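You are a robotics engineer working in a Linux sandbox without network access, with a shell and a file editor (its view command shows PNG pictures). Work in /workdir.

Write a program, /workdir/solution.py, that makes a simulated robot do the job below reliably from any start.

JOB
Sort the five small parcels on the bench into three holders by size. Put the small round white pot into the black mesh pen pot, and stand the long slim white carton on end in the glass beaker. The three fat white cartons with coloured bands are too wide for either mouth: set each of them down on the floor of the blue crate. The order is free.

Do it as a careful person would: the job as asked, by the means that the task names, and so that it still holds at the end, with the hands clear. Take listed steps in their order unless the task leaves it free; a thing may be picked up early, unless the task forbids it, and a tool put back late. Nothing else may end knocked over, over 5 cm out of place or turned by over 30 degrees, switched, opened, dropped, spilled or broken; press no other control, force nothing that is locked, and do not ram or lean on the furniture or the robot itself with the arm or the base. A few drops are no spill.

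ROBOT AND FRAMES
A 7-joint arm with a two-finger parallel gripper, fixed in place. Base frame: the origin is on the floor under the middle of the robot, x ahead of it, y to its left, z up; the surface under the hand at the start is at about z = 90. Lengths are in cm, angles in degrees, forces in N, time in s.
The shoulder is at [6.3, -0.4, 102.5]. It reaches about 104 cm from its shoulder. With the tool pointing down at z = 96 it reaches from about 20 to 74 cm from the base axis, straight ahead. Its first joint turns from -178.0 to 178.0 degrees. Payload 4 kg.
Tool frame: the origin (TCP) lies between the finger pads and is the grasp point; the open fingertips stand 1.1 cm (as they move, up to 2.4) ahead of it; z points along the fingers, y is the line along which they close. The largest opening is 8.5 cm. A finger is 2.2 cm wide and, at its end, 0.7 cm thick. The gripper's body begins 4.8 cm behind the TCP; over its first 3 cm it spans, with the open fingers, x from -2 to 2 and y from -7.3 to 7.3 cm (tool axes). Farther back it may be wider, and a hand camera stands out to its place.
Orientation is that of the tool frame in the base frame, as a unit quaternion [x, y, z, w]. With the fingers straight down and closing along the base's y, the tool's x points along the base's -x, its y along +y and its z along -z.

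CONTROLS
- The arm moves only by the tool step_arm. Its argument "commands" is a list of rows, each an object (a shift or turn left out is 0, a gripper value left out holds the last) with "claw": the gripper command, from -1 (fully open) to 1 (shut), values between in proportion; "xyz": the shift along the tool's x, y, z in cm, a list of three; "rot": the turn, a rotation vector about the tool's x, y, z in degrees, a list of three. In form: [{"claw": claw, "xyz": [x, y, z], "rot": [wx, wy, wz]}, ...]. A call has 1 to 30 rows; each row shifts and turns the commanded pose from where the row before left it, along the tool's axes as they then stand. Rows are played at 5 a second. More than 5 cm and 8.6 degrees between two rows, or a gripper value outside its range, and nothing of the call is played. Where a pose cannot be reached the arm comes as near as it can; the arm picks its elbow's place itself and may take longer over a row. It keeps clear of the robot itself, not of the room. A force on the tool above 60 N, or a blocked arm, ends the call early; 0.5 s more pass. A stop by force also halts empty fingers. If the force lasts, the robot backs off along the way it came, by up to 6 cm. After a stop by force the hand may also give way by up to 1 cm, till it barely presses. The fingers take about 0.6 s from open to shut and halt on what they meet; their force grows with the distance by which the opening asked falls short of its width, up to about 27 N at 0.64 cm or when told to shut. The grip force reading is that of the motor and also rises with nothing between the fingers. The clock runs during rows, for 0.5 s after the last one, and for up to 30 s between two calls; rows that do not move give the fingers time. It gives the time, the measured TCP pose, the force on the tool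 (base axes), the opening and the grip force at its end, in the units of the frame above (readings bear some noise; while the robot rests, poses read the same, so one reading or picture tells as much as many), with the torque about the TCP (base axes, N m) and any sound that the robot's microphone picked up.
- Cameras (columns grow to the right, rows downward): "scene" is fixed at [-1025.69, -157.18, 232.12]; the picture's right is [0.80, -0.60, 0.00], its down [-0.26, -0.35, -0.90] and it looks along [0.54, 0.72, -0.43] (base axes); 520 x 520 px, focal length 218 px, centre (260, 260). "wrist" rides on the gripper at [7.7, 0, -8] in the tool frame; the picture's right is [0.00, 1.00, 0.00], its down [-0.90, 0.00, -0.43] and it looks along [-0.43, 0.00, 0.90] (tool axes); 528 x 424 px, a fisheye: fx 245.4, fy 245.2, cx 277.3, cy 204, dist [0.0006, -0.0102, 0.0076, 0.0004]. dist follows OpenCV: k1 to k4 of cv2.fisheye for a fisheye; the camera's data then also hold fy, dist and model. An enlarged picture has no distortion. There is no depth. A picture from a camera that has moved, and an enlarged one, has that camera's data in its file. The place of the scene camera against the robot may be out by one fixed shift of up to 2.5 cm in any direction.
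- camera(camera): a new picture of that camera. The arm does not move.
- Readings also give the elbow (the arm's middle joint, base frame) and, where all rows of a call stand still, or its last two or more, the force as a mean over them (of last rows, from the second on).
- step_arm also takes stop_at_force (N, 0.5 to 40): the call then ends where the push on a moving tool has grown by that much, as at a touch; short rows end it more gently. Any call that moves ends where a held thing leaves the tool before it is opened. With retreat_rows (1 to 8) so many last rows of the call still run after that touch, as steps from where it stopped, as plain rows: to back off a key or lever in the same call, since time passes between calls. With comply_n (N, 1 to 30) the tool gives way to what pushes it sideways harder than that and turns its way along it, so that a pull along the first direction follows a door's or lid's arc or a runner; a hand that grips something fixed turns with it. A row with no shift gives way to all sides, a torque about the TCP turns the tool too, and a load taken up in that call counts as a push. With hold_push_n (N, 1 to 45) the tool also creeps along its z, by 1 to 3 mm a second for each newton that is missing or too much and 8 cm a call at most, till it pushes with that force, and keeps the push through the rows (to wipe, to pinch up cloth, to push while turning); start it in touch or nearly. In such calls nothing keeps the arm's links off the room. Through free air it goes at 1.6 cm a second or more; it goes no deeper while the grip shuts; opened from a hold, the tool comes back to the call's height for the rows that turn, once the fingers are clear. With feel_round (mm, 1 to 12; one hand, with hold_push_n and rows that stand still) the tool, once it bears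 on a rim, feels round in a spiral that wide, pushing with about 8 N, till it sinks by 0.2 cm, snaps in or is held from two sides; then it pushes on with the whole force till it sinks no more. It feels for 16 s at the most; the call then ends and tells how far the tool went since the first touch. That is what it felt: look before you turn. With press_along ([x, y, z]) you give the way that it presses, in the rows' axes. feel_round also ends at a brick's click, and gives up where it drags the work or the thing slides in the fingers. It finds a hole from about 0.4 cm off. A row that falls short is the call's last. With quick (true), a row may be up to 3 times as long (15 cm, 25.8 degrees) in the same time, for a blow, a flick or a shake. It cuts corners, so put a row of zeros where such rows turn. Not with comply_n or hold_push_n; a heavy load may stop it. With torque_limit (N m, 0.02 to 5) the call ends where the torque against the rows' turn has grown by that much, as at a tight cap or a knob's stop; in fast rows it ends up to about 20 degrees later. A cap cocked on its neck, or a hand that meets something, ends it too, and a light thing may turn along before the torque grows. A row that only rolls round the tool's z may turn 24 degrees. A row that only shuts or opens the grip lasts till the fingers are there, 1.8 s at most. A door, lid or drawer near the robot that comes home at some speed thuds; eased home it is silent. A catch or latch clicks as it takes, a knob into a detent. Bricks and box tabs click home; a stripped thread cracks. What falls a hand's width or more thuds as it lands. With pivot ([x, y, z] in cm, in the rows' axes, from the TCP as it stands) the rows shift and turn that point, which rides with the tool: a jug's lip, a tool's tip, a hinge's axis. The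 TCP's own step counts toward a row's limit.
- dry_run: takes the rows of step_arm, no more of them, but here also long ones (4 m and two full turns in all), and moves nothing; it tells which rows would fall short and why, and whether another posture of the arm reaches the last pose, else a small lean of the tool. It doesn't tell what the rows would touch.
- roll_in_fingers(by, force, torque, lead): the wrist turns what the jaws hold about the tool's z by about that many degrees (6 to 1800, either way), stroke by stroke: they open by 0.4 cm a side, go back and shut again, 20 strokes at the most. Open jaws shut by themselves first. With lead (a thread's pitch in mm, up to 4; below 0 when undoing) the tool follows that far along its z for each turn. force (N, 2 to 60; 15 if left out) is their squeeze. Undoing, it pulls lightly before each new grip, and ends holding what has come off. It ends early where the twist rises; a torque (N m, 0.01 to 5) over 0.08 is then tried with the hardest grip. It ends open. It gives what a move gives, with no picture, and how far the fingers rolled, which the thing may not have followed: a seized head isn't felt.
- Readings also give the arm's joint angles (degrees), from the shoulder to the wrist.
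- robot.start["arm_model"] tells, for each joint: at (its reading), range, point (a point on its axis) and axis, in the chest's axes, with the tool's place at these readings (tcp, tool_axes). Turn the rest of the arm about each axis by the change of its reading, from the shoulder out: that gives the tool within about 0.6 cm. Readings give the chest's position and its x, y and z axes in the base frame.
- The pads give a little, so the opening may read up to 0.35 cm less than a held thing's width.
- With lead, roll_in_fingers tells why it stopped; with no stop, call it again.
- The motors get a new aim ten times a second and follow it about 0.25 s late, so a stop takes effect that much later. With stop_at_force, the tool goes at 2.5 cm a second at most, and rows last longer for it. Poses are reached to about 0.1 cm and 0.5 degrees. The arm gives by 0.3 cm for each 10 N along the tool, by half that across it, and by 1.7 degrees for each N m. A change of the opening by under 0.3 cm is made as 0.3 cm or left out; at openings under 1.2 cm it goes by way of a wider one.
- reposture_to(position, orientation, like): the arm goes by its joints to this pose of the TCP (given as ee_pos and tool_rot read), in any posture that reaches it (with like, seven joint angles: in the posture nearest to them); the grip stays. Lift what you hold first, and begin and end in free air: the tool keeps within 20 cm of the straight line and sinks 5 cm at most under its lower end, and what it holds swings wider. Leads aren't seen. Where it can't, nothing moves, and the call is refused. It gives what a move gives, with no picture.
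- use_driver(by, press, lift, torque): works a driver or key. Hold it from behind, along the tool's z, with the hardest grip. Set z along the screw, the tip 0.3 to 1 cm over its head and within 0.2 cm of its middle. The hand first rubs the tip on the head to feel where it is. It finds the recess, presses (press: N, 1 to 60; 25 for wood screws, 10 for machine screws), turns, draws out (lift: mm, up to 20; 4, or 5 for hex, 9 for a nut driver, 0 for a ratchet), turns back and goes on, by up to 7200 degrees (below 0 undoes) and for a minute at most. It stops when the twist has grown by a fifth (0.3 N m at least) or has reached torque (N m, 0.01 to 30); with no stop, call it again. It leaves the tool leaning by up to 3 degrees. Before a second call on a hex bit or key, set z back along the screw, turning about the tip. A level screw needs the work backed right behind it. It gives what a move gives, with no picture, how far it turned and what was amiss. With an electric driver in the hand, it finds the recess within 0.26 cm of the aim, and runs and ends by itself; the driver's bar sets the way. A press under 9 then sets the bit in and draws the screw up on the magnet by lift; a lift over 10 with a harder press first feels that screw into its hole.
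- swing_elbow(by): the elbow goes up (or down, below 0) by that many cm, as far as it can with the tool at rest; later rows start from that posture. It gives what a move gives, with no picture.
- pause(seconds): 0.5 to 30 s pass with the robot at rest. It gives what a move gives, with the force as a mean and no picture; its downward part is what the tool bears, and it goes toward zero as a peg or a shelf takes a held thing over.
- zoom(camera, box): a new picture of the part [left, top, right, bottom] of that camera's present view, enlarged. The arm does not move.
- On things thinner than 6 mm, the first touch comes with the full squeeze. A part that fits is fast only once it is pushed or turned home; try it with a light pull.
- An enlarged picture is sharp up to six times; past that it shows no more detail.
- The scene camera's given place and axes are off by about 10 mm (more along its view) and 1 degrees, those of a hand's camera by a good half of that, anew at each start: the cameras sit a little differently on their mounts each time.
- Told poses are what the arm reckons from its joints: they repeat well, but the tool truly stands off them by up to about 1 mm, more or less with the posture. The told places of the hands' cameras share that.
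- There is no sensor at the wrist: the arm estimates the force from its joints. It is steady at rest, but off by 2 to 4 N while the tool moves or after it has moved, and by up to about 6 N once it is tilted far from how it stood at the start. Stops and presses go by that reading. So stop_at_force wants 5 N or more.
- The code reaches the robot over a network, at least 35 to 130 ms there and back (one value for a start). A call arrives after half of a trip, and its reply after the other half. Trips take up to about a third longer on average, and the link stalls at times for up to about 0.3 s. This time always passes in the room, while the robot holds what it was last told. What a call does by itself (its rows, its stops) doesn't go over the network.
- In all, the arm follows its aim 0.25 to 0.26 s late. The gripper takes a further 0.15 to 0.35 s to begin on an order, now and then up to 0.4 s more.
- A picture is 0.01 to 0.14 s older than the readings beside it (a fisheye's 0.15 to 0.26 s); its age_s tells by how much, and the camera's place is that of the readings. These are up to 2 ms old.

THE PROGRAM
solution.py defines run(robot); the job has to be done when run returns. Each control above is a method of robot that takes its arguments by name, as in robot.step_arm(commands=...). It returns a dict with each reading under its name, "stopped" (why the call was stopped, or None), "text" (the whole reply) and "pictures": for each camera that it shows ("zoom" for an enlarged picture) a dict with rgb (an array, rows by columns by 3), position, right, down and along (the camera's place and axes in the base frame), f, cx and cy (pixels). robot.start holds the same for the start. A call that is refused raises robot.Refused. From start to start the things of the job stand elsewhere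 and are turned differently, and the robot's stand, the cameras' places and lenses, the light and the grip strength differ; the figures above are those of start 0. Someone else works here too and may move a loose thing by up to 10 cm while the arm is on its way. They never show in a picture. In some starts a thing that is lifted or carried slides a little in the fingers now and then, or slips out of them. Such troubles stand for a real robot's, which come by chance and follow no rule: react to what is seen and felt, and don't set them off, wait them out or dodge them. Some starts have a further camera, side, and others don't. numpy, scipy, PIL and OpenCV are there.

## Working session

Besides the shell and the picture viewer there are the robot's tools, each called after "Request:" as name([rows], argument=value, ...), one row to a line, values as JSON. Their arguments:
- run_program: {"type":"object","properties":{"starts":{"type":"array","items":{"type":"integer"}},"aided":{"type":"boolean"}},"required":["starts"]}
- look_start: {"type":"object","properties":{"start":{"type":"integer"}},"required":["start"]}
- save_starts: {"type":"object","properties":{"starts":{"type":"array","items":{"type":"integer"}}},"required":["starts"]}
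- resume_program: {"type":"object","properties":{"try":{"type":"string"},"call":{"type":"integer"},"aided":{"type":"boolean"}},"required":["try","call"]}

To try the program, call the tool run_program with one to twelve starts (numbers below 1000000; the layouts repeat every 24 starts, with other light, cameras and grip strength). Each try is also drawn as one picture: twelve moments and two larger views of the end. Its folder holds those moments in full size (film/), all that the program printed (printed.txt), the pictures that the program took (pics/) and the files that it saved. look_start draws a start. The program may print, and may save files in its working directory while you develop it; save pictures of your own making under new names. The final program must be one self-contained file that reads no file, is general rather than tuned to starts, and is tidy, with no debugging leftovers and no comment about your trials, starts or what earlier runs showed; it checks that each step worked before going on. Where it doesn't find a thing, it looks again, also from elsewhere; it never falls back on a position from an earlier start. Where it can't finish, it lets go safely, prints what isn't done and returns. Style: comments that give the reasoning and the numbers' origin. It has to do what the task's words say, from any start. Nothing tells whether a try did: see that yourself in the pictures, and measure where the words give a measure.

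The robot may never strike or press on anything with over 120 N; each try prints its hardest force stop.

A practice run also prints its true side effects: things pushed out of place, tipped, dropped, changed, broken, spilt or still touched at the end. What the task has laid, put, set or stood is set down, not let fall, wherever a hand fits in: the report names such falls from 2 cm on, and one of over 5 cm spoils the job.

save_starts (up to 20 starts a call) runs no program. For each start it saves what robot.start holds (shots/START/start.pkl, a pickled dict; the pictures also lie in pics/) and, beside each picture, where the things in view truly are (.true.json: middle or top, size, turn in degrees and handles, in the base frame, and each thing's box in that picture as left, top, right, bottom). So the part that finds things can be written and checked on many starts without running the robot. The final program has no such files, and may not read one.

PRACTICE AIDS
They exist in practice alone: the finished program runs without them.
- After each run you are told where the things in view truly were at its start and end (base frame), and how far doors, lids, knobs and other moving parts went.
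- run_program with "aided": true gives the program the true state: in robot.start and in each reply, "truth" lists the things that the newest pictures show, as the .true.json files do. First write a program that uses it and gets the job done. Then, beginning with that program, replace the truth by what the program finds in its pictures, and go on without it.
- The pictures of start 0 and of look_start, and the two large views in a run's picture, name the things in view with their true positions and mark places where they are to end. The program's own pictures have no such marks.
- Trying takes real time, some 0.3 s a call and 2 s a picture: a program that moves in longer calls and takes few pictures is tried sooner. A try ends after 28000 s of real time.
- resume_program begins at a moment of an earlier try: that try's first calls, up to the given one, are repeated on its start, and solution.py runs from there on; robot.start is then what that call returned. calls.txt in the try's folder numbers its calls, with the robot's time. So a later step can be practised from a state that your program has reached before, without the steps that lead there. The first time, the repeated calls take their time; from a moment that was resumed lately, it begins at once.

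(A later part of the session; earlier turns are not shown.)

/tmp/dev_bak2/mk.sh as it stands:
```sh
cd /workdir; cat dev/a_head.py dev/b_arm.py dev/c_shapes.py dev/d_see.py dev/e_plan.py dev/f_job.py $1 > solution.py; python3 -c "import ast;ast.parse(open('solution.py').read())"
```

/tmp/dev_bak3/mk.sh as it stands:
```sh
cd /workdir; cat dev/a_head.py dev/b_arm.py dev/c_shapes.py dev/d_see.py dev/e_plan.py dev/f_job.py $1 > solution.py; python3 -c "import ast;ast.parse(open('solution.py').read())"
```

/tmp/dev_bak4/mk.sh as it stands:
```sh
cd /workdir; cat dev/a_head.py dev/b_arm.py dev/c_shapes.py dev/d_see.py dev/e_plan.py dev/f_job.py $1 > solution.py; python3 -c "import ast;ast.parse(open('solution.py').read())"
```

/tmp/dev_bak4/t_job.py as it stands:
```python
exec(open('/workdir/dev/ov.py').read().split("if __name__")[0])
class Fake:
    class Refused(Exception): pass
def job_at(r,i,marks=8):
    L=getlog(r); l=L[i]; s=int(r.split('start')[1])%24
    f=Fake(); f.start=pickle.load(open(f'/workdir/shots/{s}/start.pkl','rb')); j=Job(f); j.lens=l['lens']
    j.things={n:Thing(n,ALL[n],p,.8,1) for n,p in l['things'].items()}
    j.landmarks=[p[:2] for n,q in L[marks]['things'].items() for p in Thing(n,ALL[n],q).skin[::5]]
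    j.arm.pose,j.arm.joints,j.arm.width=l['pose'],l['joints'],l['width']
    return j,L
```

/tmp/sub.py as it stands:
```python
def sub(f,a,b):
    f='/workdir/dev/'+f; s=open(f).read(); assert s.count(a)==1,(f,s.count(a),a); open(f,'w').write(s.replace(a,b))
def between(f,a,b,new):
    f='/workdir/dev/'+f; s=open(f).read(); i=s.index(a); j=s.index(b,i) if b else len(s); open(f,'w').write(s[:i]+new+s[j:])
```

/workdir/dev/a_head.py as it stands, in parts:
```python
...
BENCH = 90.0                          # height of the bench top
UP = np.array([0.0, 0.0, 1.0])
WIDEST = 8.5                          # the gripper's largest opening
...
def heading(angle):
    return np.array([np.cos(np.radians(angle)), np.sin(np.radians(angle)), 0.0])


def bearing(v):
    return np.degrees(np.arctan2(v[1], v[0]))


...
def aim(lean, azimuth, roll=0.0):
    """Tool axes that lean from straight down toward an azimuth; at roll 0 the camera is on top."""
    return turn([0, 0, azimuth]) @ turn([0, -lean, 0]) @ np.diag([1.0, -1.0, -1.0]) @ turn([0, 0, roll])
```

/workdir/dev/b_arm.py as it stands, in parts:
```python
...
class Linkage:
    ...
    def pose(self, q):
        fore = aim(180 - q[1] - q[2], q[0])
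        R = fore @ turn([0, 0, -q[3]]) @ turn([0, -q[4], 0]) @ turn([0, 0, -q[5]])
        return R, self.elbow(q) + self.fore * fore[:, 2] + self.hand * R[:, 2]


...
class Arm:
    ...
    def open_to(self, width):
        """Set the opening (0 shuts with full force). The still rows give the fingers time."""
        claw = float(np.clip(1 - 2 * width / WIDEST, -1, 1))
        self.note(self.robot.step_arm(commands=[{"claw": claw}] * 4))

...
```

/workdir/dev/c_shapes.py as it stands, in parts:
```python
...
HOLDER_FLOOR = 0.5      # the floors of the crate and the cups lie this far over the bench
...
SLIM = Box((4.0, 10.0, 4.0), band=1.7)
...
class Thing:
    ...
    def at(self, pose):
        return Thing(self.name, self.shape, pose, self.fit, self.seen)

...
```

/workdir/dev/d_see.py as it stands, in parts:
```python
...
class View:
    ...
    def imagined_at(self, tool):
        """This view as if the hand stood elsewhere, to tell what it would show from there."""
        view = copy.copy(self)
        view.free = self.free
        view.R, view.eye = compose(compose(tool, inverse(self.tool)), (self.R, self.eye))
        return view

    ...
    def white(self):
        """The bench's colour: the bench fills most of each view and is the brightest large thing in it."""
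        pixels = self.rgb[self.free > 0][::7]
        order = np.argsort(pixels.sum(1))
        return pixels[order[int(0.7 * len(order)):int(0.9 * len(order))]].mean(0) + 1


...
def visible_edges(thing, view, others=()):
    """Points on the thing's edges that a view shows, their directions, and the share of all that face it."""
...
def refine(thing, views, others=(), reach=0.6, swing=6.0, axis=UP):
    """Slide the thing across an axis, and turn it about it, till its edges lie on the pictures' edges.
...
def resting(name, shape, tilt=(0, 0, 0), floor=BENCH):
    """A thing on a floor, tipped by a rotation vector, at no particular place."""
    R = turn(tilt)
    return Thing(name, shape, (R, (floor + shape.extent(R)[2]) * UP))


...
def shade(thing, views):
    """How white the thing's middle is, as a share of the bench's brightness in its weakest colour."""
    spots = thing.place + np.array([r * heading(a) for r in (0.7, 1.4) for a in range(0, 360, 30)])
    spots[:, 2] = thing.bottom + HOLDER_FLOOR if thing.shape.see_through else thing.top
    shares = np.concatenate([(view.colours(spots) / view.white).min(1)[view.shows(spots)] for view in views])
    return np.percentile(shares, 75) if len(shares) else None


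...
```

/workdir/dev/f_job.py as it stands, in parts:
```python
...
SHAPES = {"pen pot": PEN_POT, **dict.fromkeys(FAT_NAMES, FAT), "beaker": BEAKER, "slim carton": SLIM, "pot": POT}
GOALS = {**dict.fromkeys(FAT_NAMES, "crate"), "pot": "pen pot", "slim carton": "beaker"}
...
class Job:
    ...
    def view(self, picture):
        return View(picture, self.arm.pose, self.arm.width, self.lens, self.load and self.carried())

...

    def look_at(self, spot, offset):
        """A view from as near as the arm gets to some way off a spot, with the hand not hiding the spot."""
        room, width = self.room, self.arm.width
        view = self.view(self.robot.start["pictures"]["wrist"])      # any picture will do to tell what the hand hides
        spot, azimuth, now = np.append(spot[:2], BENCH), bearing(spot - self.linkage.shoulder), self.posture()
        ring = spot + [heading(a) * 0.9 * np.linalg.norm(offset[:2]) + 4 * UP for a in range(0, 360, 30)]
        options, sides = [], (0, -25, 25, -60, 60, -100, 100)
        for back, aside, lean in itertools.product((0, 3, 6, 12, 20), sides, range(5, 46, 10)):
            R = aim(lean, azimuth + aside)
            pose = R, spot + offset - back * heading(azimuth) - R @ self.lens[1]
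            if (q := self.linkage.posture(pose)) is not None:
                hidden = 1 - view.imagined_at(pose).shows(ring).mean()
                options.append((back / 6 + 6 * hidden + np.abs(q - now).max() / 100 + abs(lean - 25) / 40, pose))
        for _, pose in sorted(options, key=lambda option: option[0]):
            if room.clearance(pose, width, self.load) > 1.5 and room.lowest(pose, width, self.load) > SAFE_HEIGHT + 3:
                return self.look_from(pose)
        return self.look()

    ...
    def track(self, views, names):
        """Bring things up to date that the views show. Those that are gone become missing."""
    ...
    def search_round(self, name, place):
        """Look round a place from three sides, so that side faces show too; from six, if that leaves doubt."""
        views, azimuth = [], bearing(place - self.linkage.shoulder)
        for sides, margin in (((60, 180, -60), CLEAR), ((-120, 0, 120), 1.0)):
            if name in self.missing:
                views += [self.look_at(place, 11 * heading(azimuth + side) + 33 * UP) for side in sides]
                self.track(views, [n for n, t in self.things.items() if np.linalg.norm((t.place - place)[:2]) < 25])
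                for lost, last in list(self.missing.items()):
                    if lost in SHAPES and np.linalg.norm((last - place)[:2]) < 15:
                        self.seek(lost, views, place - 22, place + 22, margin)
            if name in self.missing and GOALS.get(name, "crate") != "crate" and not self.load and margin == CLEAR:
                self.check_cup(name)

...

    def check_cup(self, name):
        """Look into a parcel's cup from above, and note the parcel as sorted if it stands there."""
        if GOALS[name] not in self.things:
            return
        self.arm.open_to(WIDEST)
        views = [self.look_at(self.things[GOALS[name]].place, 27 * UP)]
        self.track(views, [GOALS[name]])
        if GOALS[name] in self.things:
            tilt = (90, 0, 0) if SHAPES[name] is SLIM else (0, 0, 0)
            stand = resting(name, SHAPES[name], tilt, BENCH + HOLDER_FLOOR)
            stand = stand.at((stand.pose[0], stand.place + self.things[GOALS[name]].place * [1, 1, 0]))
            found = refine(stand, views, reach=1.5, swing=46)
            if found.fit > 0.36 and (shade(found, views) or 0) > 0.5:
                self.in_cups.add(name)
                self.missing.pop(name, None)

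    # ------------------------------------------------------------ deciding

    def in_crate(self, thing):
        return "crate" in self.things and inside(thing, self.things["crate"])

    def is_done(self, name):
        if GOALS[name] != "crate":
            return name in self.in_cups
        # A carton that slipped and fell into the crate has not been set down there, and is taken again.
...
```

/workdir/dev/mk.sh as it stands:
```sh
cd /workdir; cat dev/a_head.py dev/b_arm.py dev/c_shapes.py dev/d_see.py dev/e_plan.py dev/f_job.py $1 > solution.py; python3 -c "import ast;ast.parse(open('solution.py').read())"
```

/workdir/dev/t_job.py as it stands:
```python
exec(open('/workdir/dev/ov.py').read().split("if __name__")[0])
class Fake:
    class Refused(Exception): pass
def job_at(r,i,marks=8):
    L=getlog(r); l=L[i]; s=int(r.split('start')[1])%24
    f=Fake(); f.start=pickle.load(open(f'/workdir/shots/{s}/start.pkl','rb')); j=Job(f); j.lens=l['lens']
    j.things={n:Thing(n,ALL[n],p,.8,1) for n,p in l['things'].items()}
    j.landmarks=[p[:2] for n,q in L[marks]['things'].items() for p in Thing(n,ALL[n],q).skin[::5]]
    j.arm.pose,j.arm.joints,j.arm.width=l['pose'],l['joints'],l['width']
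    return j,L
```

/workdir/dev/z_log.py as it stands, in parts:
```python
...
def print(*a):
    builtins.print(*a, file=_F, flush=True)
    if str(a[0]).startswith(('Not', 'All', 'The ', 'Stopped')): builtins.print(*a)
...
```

View /tmp/o.png

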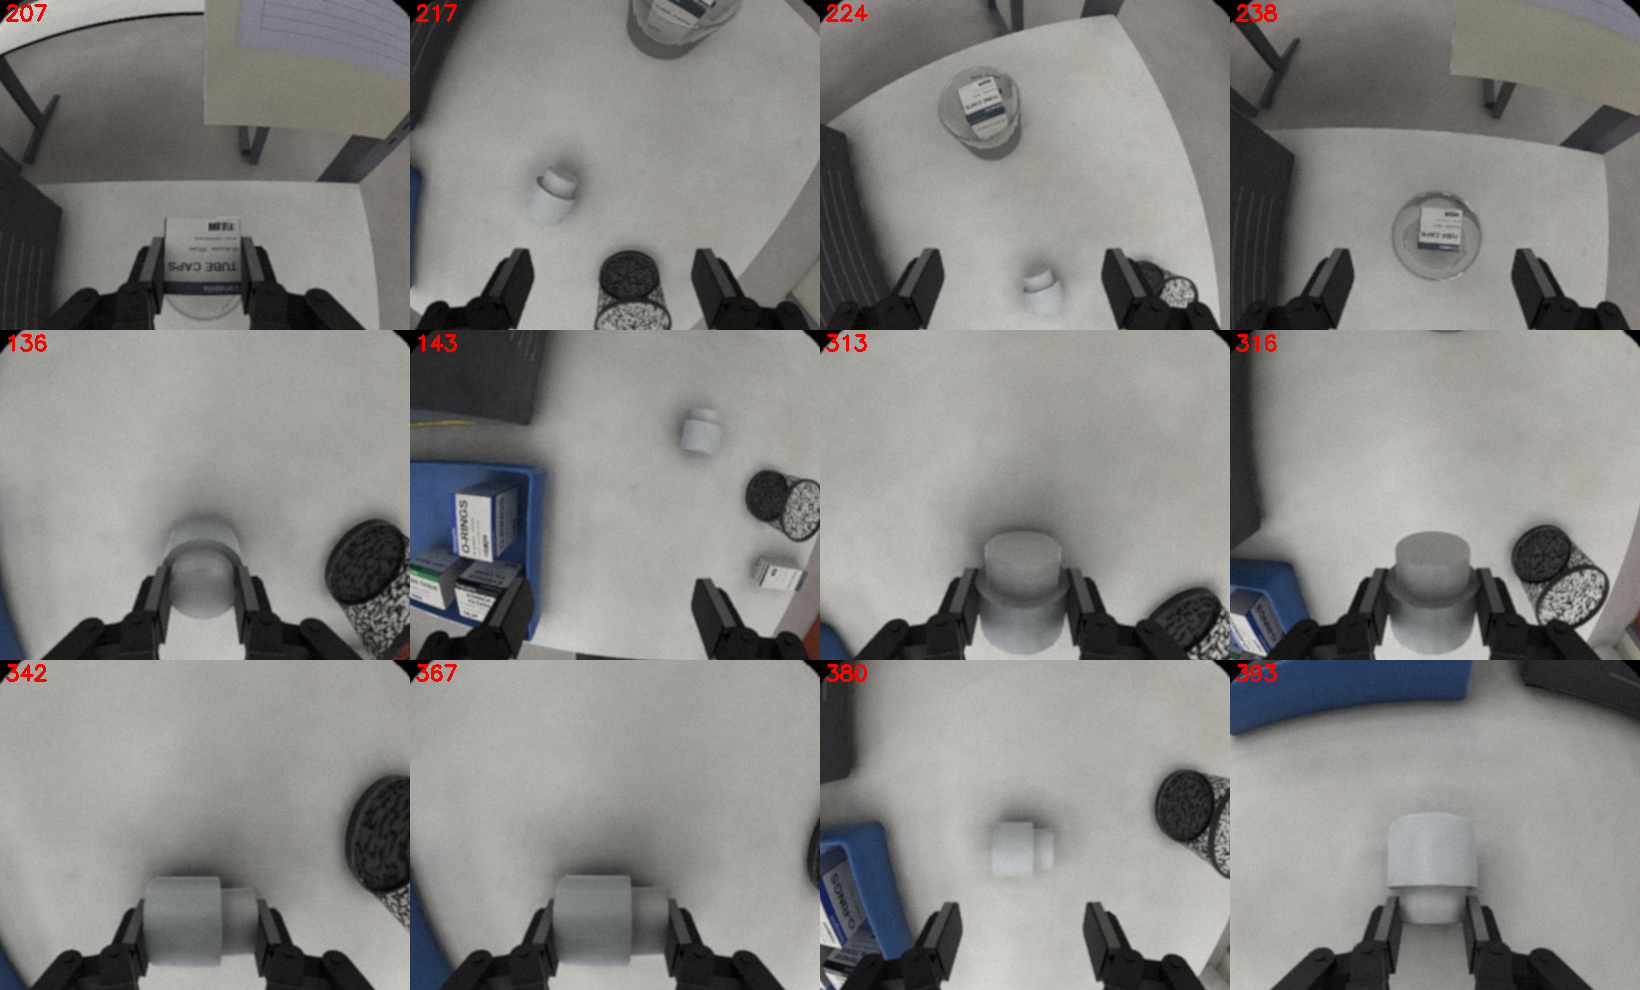

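```bash
cd /workdir && export OMP_NUM_THREADS=1 OPENBLAS_NUM_THREADS=1 && cat > /tmp/e5.py <<'E'
exec(open('/tmp/sub.py').read())
sub('f_job.py','''    def look_at(self, spot, offset):
        """A view from as near as the arm gets to some way off a spot, with the hand not hiding the spot."""''',
'''    def look_at(self, spot, offset, radius, height):
        """A view from as near as the arm gets to some way off a spot, that shows a ring round and over the spot."""''')
sub('f_job.py','''        ring = spot + [heading(a) * 0.9 * np.linalg.norm(offset[:2]) + 4 * UP for a in range(0, 360, 30)]
''','''        ring = spot + [radius * heading(a) + height * UP for a in range(0, 360, 30)]
''')
sub('f_job.py','''self.look_at(place, 11 * heading(azimuth + side) + 33 * UP) for''','''self.look_at(place, 11 * heading(azimuth + side) + 33 * UP, 10, 4) for''')
between('f_job.py','    def check_cup(self','    # ------------------------------------------------------------ deciding','''    def check_cup(self, name):
        """Look into a parcel's cup from above, and note the parcel as sorted if it stands there."""
        cup, tilt = GOALS[name], (90, 0, 0) if SHAPES[name] is SLIM else (0, 0, 0)
        if cup not in self.things:
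            return
        self.arm.open_to(WIDEST)
        views = [self.look_at(self.things[cup].place, 28 * UP, 5, 11)]
        self.track(views, [cup])
        if cup in self.things:
            stand = resting(name, SHAPES[name], tilt, BENCH + HOLDER_FLOOR)
            stand = stand.at((stand.pose[0], stand.place + self.things[cup].place * [1, 1, 0]))
            found = refine(stand, views, reach=1.5, swing=46)
            # The rings of an empty cup can fit a little too, but its floor is not white.
            if found.fit > 0.36 and (shade(found, views) or 0) > 0.5:
                self.in_cups.add(name)
                self.missing.pop(name, None)

''')
E
python3 /tmp/e5.py; cat > /tmp/cupview.py <<'E'
exec(open('/workdir/dev/t_job.py').read())
# which view does the cup check choose, for every layout's cups
seen=set()
for d in sorted(glob.glob('/workdir/runs/01[2-9]_start*'),reverse=True):
    r=d.split('/')[-1]; s=int(r.split('start')[1])%24
    if s in seen or not os.path.exists(d+'/log.pkl'): continue
    seen.add(s); j,L=job_at(r,8); got=[]
    j.look_from=lambda p: p; j.look=lambda: None; j.arm.width=8.5; out=f'{s}:'
    for n in('pen pot','beaker'):
        c=j.things[n]; j.arm.pose=(aim(30,bearing(c.place)),c.place*[1,1,0]+[-2,0,108])
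        p=j.look_at(c.place,28*UP,5,11); v=j.view(j.robot.start['pictures']['wrist']).imagined_at(p)
        e=v.eye-c.place*[1,1,0]-90*UP
        out+=f' {n[0]} x{c.place[0]:.0f} off {np.hypot(*e[:2]):.0f} shown {visible_edges(c,v)[2].sum():.2f}'
    print(out,end=' | ')
E
python3 /tmp/cupview.py
```

```text
7: p x68 off 0 shown 1.00 b x87 off 3 shown 1.00 | 4: p x85 off 0 shown 1.00 b x82 off 0 shown 1.00 | 3: p x62 off 0 shown 1.00 b x63 off 0 shown 1.00 | 10: p x83 off 0 shown 1.00 b x77 off 0 shown 1.00 | 9: p x60 off 0 shown 1.00 b x89 off 0 shown 1.00 | 8: p x91 off 6 shown 1.00 b x64 off 0 shown 1.00 | 6: p x59 off 0 shown 1.00 b x69 off 0 shown 1.00 | 5: p x86 off 0 shown 1.00 b x71 off 0 shown 1.00 | 2: p x68 off 0 shown 1.00 b x72 off 0 shown 1.00 | 1: p x78 off 0 shown 1.00 b x50 off 0 shown 1.00 | 0: p x86 off 0 shown 1.00 b x88 off 0 shown 1.00 | 13: p x86 off 0 shown 1.00 b x61 off 0 shown 1.00 | 23: p x74 off 0 shown 1.00 b x86 off 0 shown 1.00 | 22: p x88 off 3 shown 1.00 b x62 off 0 shown 1.00 | 21: p x83 off 3 shown 1.00 b x83 off 3 shown 1.00 | 19: p x66 off 0 shown 1.00 b x85 off 3 shown 1.00 | 15: p x66 off 0 shown 1.00 b x47 off 0 shown 1.00 | 14: p x84 off 0 shown 1.00 b x86 off 0 shown 1.00 | 12: p x88 off 3 shown 1.00 b x75 off 0 shown 1.00 | 20: p x70 off 0 shown 1.00 b x84 off 0 shown 1.00 | 18: p x83 off 3 shown 1.00 b x75 off 0 shown 1.00 | 17: p x70 off 0 shown 1.00 b x83 off 0 shown 1.00 | 16: p x88 off 0 shown 1.00 b x79 off 0 shown 1.00 | 11: p x90 off 12 shown 0.91 b x76 off 0 shown 1.00 | 
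```

```bash
cd /workdir && sh dev/mk.sh && python3 dev/lint.py && cp solution.py /tmp/solution_v2.py
```

```text
unused local edges eye
unread attrs set()
1859 lines; >120: 0
```

Request:
run_program(starts=[112,113,114,115,116,117,118,119,120,121,122,123])

```text
start 112: the program ran to its end; ended at 289 s after 175 calls; force stops 0; side effects: none; picture: runs/022_start112/film.png
truly, at the start (base frame, cm): weighing pot middle [58.7, -10.4, 92.6], turned 58.0 degrees; pen pot middle [87.6, 17.5, 94.9], turned 52.0 degrees; tube cap box middle [53.7, -0.1, 92.0], turned -45.0 degrees; beaker middle [78.3, -9.2, 95.5], turned 13.0 degrees; sealing ring box middle [62.0, 22.9, 94.2], turned 4.0 degrees; incoming sample crate top [48.0, 54.1, 90.5], turned 0.0 degrees; lens tissue box middle [41.4, 20.3, 94.2], turned 151.0 degrees; syringe filter box middle [54.6, 10.6, 94.2], turned -157.0 degrees; incoming sample crate middle [48.0, 54.1, 93.5], turned -90.0 degrees
truly, at the end (base frame, cm): weighing pot middle [86.9, 17.5, 93.0], turned 81.0 degrees; pen pot middle [87.6, 17.5, 94.9], turned 52.0 degrees; tube cap box middle [79.2, -9.7, 95.4], turned 72.0 degrees; beaker middle [78.3, -9.2, 95.5], turned 14.0 degrees; sealing ring box middle [42.0, 53.9, 94.7], turned 90.0 degrees; incoming sample crate top [48.0, 54.1, 90.5], turned 0.0 degrees; lens tissue box middle [41.7, 43.4, 94.7], turned -90.0 degrees; syringe filter box middle [53.5, 42.9, 94.7], turned 180.0 degrees
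All five parcels are sorted.

start 113: the program ran to its end; ended at 480 s after 273 calls; force stops 0; side effects: none; picture: runs/022_start113/film.png
truly, at the start (base frame, cm): weighing pot middle [49.6, -1.7, 92.6], turned -180.0 degrees; pen pot middle [70.0, 5.9, 94.9], turned -23.0 degrees; tube cap box middle [64.2, -5.6, 92.0], turned 71.0 degrees; beaker middle [82.7, -19.0, 95.5], turned 94.0 degrees; sealing ring box middle [55.7, 12.3, 94.2], turned -73.0 degrees; incoming sample crate top [38.8, 40.0, 90.5], turned 0.0 degrees; lens tissue box middle [33.4, 11.3, 94.2], turned 117.0 degrees; syringe filter box middle [33.5, -2.4, 94.2], turned -166.0 degrees
truly, at the end (base frame, cm): weighing pot middle [69.3, 5.4, 93.0], turned 53.0 degrees; pen pot middle [70.0, 6.1, 94.9], turned -23.0 degrees; tube cap box middle [83.4, -19.1, 95.4], turned -100.0 degrees; beaker middle [82.7, -19.0, 95.5], turned 94.0 degrees; sealing ring box middle [32.9, 40.1, 94.7], turned 90.0 degrees; incoming sample crate top [38.8, 40.0, 90.5], turned 0.0 degrees; lens tissue box middle [32.8, 50.9, 94.7], turned -90.0 degrees; syringe filter box middle [44.6, 29.5, 94.7], turned 180.0 degrees
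Trying again: the pot slipped out.
Trying again: the pot slipped out.
All five parcels are sorted.

start 114: the program ran to its end; ended at 288 s after 174 calls; force stops 0; side effects: none; picture: runs/022_start114/film.png
truly, at the start (base frame, cm): weighing pot middle [63.2, 1.4, 92.6], turned -155.0 degrees; pen pot middle [82.5, 14.6, 94.9], turned 136.0 degrees; tube cap box middle [53.2, -21.5, 92.0], turned 47.0 degrees; beaker middle [74.6, -9.0, 95.5], turned 109.0 degrees; sealing ring box middle [53.7, 10.4, 94.2], turned 128.0 degrees; incoming sample crate top [51.9, 40.0, 90.5], turned 0.0 degrees; lens tissue box middle [39.4, 12.8, 94.2], turned 41.0 degrees; syringe filter box middle [44.5, -2.9, 94.2], turned -72.0 degrees; incoming sample crate middle [51.9, 40.0, 93.5], turned -90.0 degrees
truly, at the end (base frame, cm): weighing pot middle [83.0, 15.1, 93.0], turned -150.0 degrees; pen pot middle [82.5, 14.6, 94.9], turned 136.0 degrees; tube cap box middle [74.6, -9.0, 95.4], turned -98.0 degrees; beaker middle [74.6, -9.0, 95.5], turned 109.0 degrees; sealing ring box middle [46.2, 40.1, 94.7], turned -90.0 degrees; incoming sample crate top [51.9, 40.0, 90.5], turned 0.0 degrees; lens tissue box middle [46.1, 29.5, 94.7], turned -1.0 degrees; syringe filter box middle [57.8, 29.6, 94.7], turned 89.0 degrees
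All five parcels are sorted.

start 115: the program ran to its end; ended at 377 s after 231 calls; force stops 0; side effects: none; picture: runs/022_start115/film.png
truly, at the start (base frame, cm): weighing pot middle [41.1, 2.9, 92.6], turned 13.0 degrees; pen pot middle [65.6, 1.2, 94.9], turned -6.0 degrees; tube cap box middle [41.4, -8.3, 92.0], turned 156.0 degrees; beaker middle [84.9, 2.6, 95.5], turned -59.0 degrees; sealing ring box middle [53.7, 17.2, 94.2], turned -97.0 degrees; incoming sample crate top [38.0, 49.7, 90.5], turned 0.0 degrees; lens tissue box middle [40.7, 11.5, 94.2], turned 2.0 degrees; syringe filter box middle [44.4, 21.7, 94.2], turned 100.0 degrees; incoming sample crate middle [38.0, 49.7, 93.5], turned -90.0 degrees
truly, at the end (base frame, cm): weighing pot middle [65.7, 1.2, 93.0], turned 10.0 degrees; pen pot middle [65.6, 1.2, 94.9], turned -6.0 degrees; tube cap box middle [84.8, 2.8, 95.4], turned 90.0 degrees; beaker middle [84.9, 2.6, 95.5], turned -59.0 degrees; sealing ring box middle [44.0, 49.7, 94.7], turned 88.0 degrees; incoming sample crate top [38.0, 49.7, 90.5], turned 0.0 degrees; lens tissue box middle [31.9, 39.0, 94.7], turned 90.0 degrees; syringe filter box middle [31.9, 49.8, 94.7], turned 90.0 degrees
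Trying again: the first fat carton slipped out.
Trying again: the third fat carton slipped out.
All five parcels are sorted.

start 116: the program ran to its end; ended at 402 s after 253 calls; force stops 0; side effects: none; picture: runs/022_start116/film.png
truly, at the start (base frame, cm): weighing pot middle [60.3, 0.3, 92.6], turned 115.0 degrees; pen pot middle [69.8, 11.8, 94.9], turned 66.0 degrees; tube cap box middle [64.8, -16.2, 92.0], turned 15.0 degrees; beaker middle [83.3, -12.7, 95.5], turned 2.0 degrees; sealing ring box middle [47.1, 17.1, 94.2], turned -99.0 degrees; incoming sample crate top [48.0, 41.7, 90.5], turned 0.0 degrees; lens tissue box middle [33.7, 14.7, 94.2], turned 89.0 degrees; syringe filter box middle [49.8, 3.6, 94.2], turned -89.0 degrees
truly, at the end (base frame, cm): weighing pot middle [70.1, 11.9, 93.0], turned 139.0 degrees; pen pot middle [69.8, 11.8, 94.9], turned 66.0 degrees; tube cap box middle [84.0, -12.9, 95.4], turned -99.0 degrees; beaker middle [83.3, -12.7, 95.5], turned 2.0 degrees; sealing ring box middle [53.8, 30.6, 94.7], turned 180.0 degrees; incoming sample crate top [48.0, 41.7, 90.5], turned 0.0 degrees; lens tissue box middle [42.4, 30.5, 94.7], turned 0.0 degrees; syringe filter box middle [42.4, 41.7, 94.7], turned -90.0 degrees
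Trying again: the third fat carton slipped out.
Trying again: the third fat carton slipped out.
Trying again: the pot slipped out.
All five parcels are sorted.

start 117: the program ran to its end; ended at 289 s after 175 calls; force stops 0; side effects: none; picture: runs/022_start117/film.png
truly, at the start (base frame, cm): weighing pot middle [55.3, -5.4, 92.6], turned -27.0 degrees; pen pot middle [83.5, 10.7, 94.9], turned -129.0 degrees; tube cap box middle [39.8, 0.3, 92.0], turned 128.0 degrees; beaker middle [83.4, -3.2, 95.5], turned -48.0 degrees; sealing ring box middle [49.9, 15.0, 94.2], turned -120.0 degrees; incoming sample crate top [46.6, 40.0, 90.5], turned 0.0 degrees; lens tissue box middle [32.1, 11.4, 94.2], turned -103.0 degrees; syringe filter box middle [45.3, -12.6, 94.2], turned 100.0 degrees
truly, at the end (base frame, cm): weighing pot middle [83.6, 11.1, 93.0], turned -16.0 degrees; pen pot middle [83.5, 10.6, 94.9], turned -129.0 degrees; tube cap box middle [83.4, -3.2, 95.4], turned 88.0 degrees; beaker middle [83.4, -3.2, 95.5], turned -48.0 degrees; sealing ring box middle [41.1, 51.0, 94.7], turned -90.0 degrees; incoming sample crate top [46.6, 40.0, 90.5], turned 0.0 degrees; lens tissue box middle [41.0, 29.1, 94.7], turned -180.0 degrees; syringe filter box middle [41.1, 39.9, 94.7], turned -89.0 degrees
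All five parcels are sorted.

start 118: the program ran to its end; ended at 288 s after 174 calls; force stops 0; side effects: none; picture: runs/022_start118/film.png
truly, at the start (base frame, cm): weighing pot middle [60.4, 15.9, 92.6], turned 169.0 degrees; pen pot middle [87.5, 6.0, 94.9], turned -117.0 degrees; tube cap box middle [45.5, -14.3, 92.0], turned -5.0 degrees; beaker middle [61.5, -17.4, 95.5], turned 74.0 degrees; sealing ring box middle [52.7, 26.2, 94.2], turned -177.0 degrees; incoming sample crate top [48.0, 54.1, 90.5], turned 0.0 degrees; lens tissue box middle [33.1, 19.3, 94.2], turned -3.0 degrees; syringe filter box middle [37.2, 9.5, 94.2], turned 113.0 degrees
truly, at the end (base frame, cm): weighing pot middle [88.2, 6.0, 93.0], turned 153.0 degrees; pen pot middle [87.8, 5.9, 94.9], turned -117.0 degrees; tube cap box middle [61.7, -17.4, 95.4], turned 78.0 degrees; beaker middle [61.5, -17.4, 95.5], turned 74.0 degrees; sealing ring box middle [42.3, 43.5, 94.7], turned -90.0 degrees; lens tissue box middle [42.3, 54.8, 94.7], turned 90.0 degrees; syringe filter box middle [54.0, 44.1, 94.7], turned 180.0 degrees
All five parcels are sorted.

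start 119: the program ran to its end; ended at 326 s after 209 calls; force stops 0; side effects: none; picture: runs/022_start119/film.png
truly, at the start (base frame, cm): weighing pot middle [90.5, 16.1, 92.6], turned -134.0 degrees; pen pot middle [73.7, 21.0, 94.9], turned 150.0 degrees; tube cap box middle [58.2, -7.3, 92.0], turned -152.0 degrees; beaker middle [85.2, -10.4, 95.5], turned -109.0 degrees; sealing ring box middle [55.1, 27.7, 94.2], turned -113.0 degrees; incoming sample crate top [53.0, 60.5, 90.5], turned 0.0 degrees; lens tissue box middle [44.5, 27.4, 94.2], turned -151.0 degrees; syringe filter box middle [38.5, 15.7, 94.2], turned 133.0 degrees
truly, at the end (base frame, cm): weighing pot middle [74.2, 21.1, 93.0], turned -133.0 degrees; pen pot middle [73.7, 20.9, 94.9], turned 151.0 degrees; tube cap box middle [85.2, -10.6, 95.4], turned 81.0 degrees; beaker middle [85.2, -10.4, 95.5], turned -109.0 degrees; sealing ring box middle [47.1, 60.3, 94.7], turned -89.0 degrees; incoming sample crate top [53.0, 60.5, 90.5], turned 0.0 degrees; lens tissue box middle [47.2, 49.1, 94.7], turned -90.0 degrees; syringe filter box middle [58.6, 49.3, 94.7], turned -180.0 degrees
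Trying again: the third fat carton slipped out.
All five parcels are sorted.

start 120: the program ran to its end; ended at 335 s after 197 calls; force stops 0; side effects: none; picture: runs/022_start120/film.png
truly, at the start (base frame, cm): weighing pot middle [65.0, -3.0, 92.6], turned -158.0 degrees; pen pot middle [86.1, 10.0, 94.9], turned 65.0 degrees; tube cap box middle [64.6, -26.4, 92.0], turned 175.0 degrees; beaker middle [87.6, -16.5, 95.5], turned 99.0 degrees; sealing ring box middle [43.3, 6.7, 94.2], turned -128.0 degrees; incoming sample crate top [38.0, 47.0, 90.5], turned 0.0 degrees; lens tissue box middle [31.5, 20.2, 94.2], turned -127.0 degrees; syringe filter box middle [26.0, -10.1, 94.2], turned 150.0 degrees
truly, at the end (base frame, cm): weighing pot middle [86.4, 10.1, 93.0], turned -146.0 degrees; pen pot middle [86.0, 10.0, 94.9], turned 65.0 degrees; tube cap box middle [87.6, -16.6, 95.4], turned 78.0 degrees; beaker middle [87.6, -16.5, 95.5], turned 99.0 degrees; sealing ring box middle [31.8, 36.4, 94.7], turned -90.0 degrees; incoming sample crate top [38.0, 47.0, 90.5], turned 0.0 degrees; lens tissue box middle [31.7, 47.1, 94.7], turned -90.0 degrees; syringe filter box middle [43.4, 47.2, 94.7], turned -90.0 degrees
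Trying again: the third fat carton is not where it was.
All five parcels are sorted.

start 121: the program ran to its end; ended at 337 s after 201 calls; force stops 0; side effects: none; picture: runs/022_start121/film.png
truly, at the start (base frame, cm): weighing pot middle [78.4, -16.1, 92.6], turned 179.0 degrees; pen pot middle [77.7, 15.3, 94.9], turned -132.0 degrees; tube cap box middle [39.3, 0.9, 92.0], turned -87.0 degrees; beaker middle [50.0, -14.8, 95.5], turned -58.0 degrees; sealing ring box middle [50.9, 13.9, 94.2], turned 62.0 degrees; incoming sample crate top [43.5, 40.0, 90.5], turned 0.0 degrees; lens tissue box middle [36.6, 12.5, 94.2], turned -93.0 degrees; syringe filter box middle [38.0, -16.4, 94.2], turned 31.0 degrees; incoming sample crate middle [43.5, 40.0, 93.5], turned -90.0 degrees
truly, at the end (base frame, cm): weighing pot middle [78.8, 15.3, 93.0], turned -156.0 degrees; pen pot middle [77.7, 15.2, 94.9], turned -131.0 degrees; tube cap box middle [50.2, -14.5, 95.4], turned -10.0 degrees; beaker middle [50.0, -14.8, 95.5], turned -58.0 degrees; sealing ring box middle [37.7, 50.8, 94.7], turned 90.0 degrees; incoming sample crate top [43.5, 40.0, 90.5], turned 0.0 degrees; lens tissue box middle [49.3, 29.0, 94.7], turned 180.0 degrees; syringe filter box middle [37.7, 39.7, 94.7], turned 90.0 degrees
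truly, parts that move: third bench unit top drawer slides from 0 (shut) to 380 (open) mm: 0 at the start, 0 to 0 on the way, 0 at the end
Trying again: the third fat carton slipped out.
All five parcels are sorted.

start 122: the program ran to its end; ended at 316 s after 192 calls; force stops 0; side effects: none; picture: runs/022_start122/film.png
truly, at the start (base frame, cm): weighing pot middle [52.0, -5.7, 92.6], turned -171.0 degrees; pen pot middle [67.3, 23.2, 94.9], turned -101.0 degrees; tube cap box middle [36.6, -14.9, 92.0], turned -38.0 degrees; beaker middle [71.7, 8.5, 95.5], turned 19.0 degrees; sealing ring box middle [39.8, 33.1, 94.2], turned -138.0 degrees; incoming sample crate top [43.0, 59.8, 90.5], turned 0.0 degrees; lens tissue box middle [47.8, 21.2, 94.2], turned -158.0 degrees; syringe filter box middle [39.0, 8.5, 94.2], turned 6.0 degrees
truly, at the end (base frame, cm): weighing pot middle [67.6, 23.4, 93.0], turned -141.0 degrees; pen pot middle [67.3, 23.2, 94.9], turned -101.0 degrees; tube cap box middle [72.2, 8.6, 95.4], turned -89.0 degrees; beaker middle [71.7, 8.5, 95.5], turned 19.0 degrees; sealing ring box middle [37.3, 49.1, 94.7], turned -90.0 degrees; incoming sample crate top [43.0, 59.8, 90.5], turned 0.0 degrees; lens tissue box middle [37.3, 59.9, 94.7], turned -90.0 degrees; syringe filter box middle [49.0, 49.1, 94.7], turned 90.0 degrees
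Trying again: the second fat carton is not where it was.
All five parcels are sorted.

start 123: the program ran to its end; ended at 281 s after 174 calls; force stops 0; side effects: none; picture: runs/022_start123/film.png
truly, at the start (base frame, cm): weighing pot middle [49.1, 9.3, 92.6], turned -84.0 degrees; pen pot middle [61.6, 26.9, 94.9], turned 27.0 degrees; tube cap box middle [34.8, -15.6, 92.0], turned -65.0 degrees; beaker middle [63.2, 7.8, 95.5], turned 30.0 degrees; sealing ring box middle [44.3, 20.9, 94.2], turned -65.0 degrees; incoming sample crate top [40.4, 45.0, 90.5], turned 0.0 degrees; lens tissue box middle [33.5, 16.0, 94.2], turned 72.0 degrees; syringe filter box middle [46.9, -1.0, 94.2], turned 25.0 degrees; incoming sample crate middle [40.4, 45.0, 93.5], turned -90.0 degrees
truly, at the end (base frame, cm): weighing pot middle [62.2, 26.3, 93.0], turned -137.0 degrees; pen pot middle [61.6, 26.9, 94.9], turned 27.0 degrees; tube cap box middle [63.2, 7.8, 95.4], turned -90.0 degrees; beaker middle [63.2, 7.8, 95.5], turned 30.0 degrees; sealing ring box middle [34.6, 34.3, 94.7], turned -90.0 degrees; incoming sample crate top [40.4, 45.0, 90.5], turned 0.0 degrees; lens tissue box middle [34.6, 45.2, 94.7], turned 90.0 degrees; syringe filter box middle [46.2, 34.2, 94.7], turned 0.0 degrees
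All five parcels are sorted.
```

```bash
cd /workdir && python3 - <<'E'
import cv2,numpy as np,glob,json
ims=[]
for r in ('022_start113','022_start116'):
    fs=sorted(glob.glob(f'runs/{r}/pics/*wrist.png'))
    ims+=[cv2.imread(f)[:350] for f in (fs[-6],fs[-4],fs[-3])]
cv2.imwrite('/tmp/o.png',np.vstack([np.hstack(ims[:3]),np.hstack(ims[3:])]))
E
```

```text
(no output)
```

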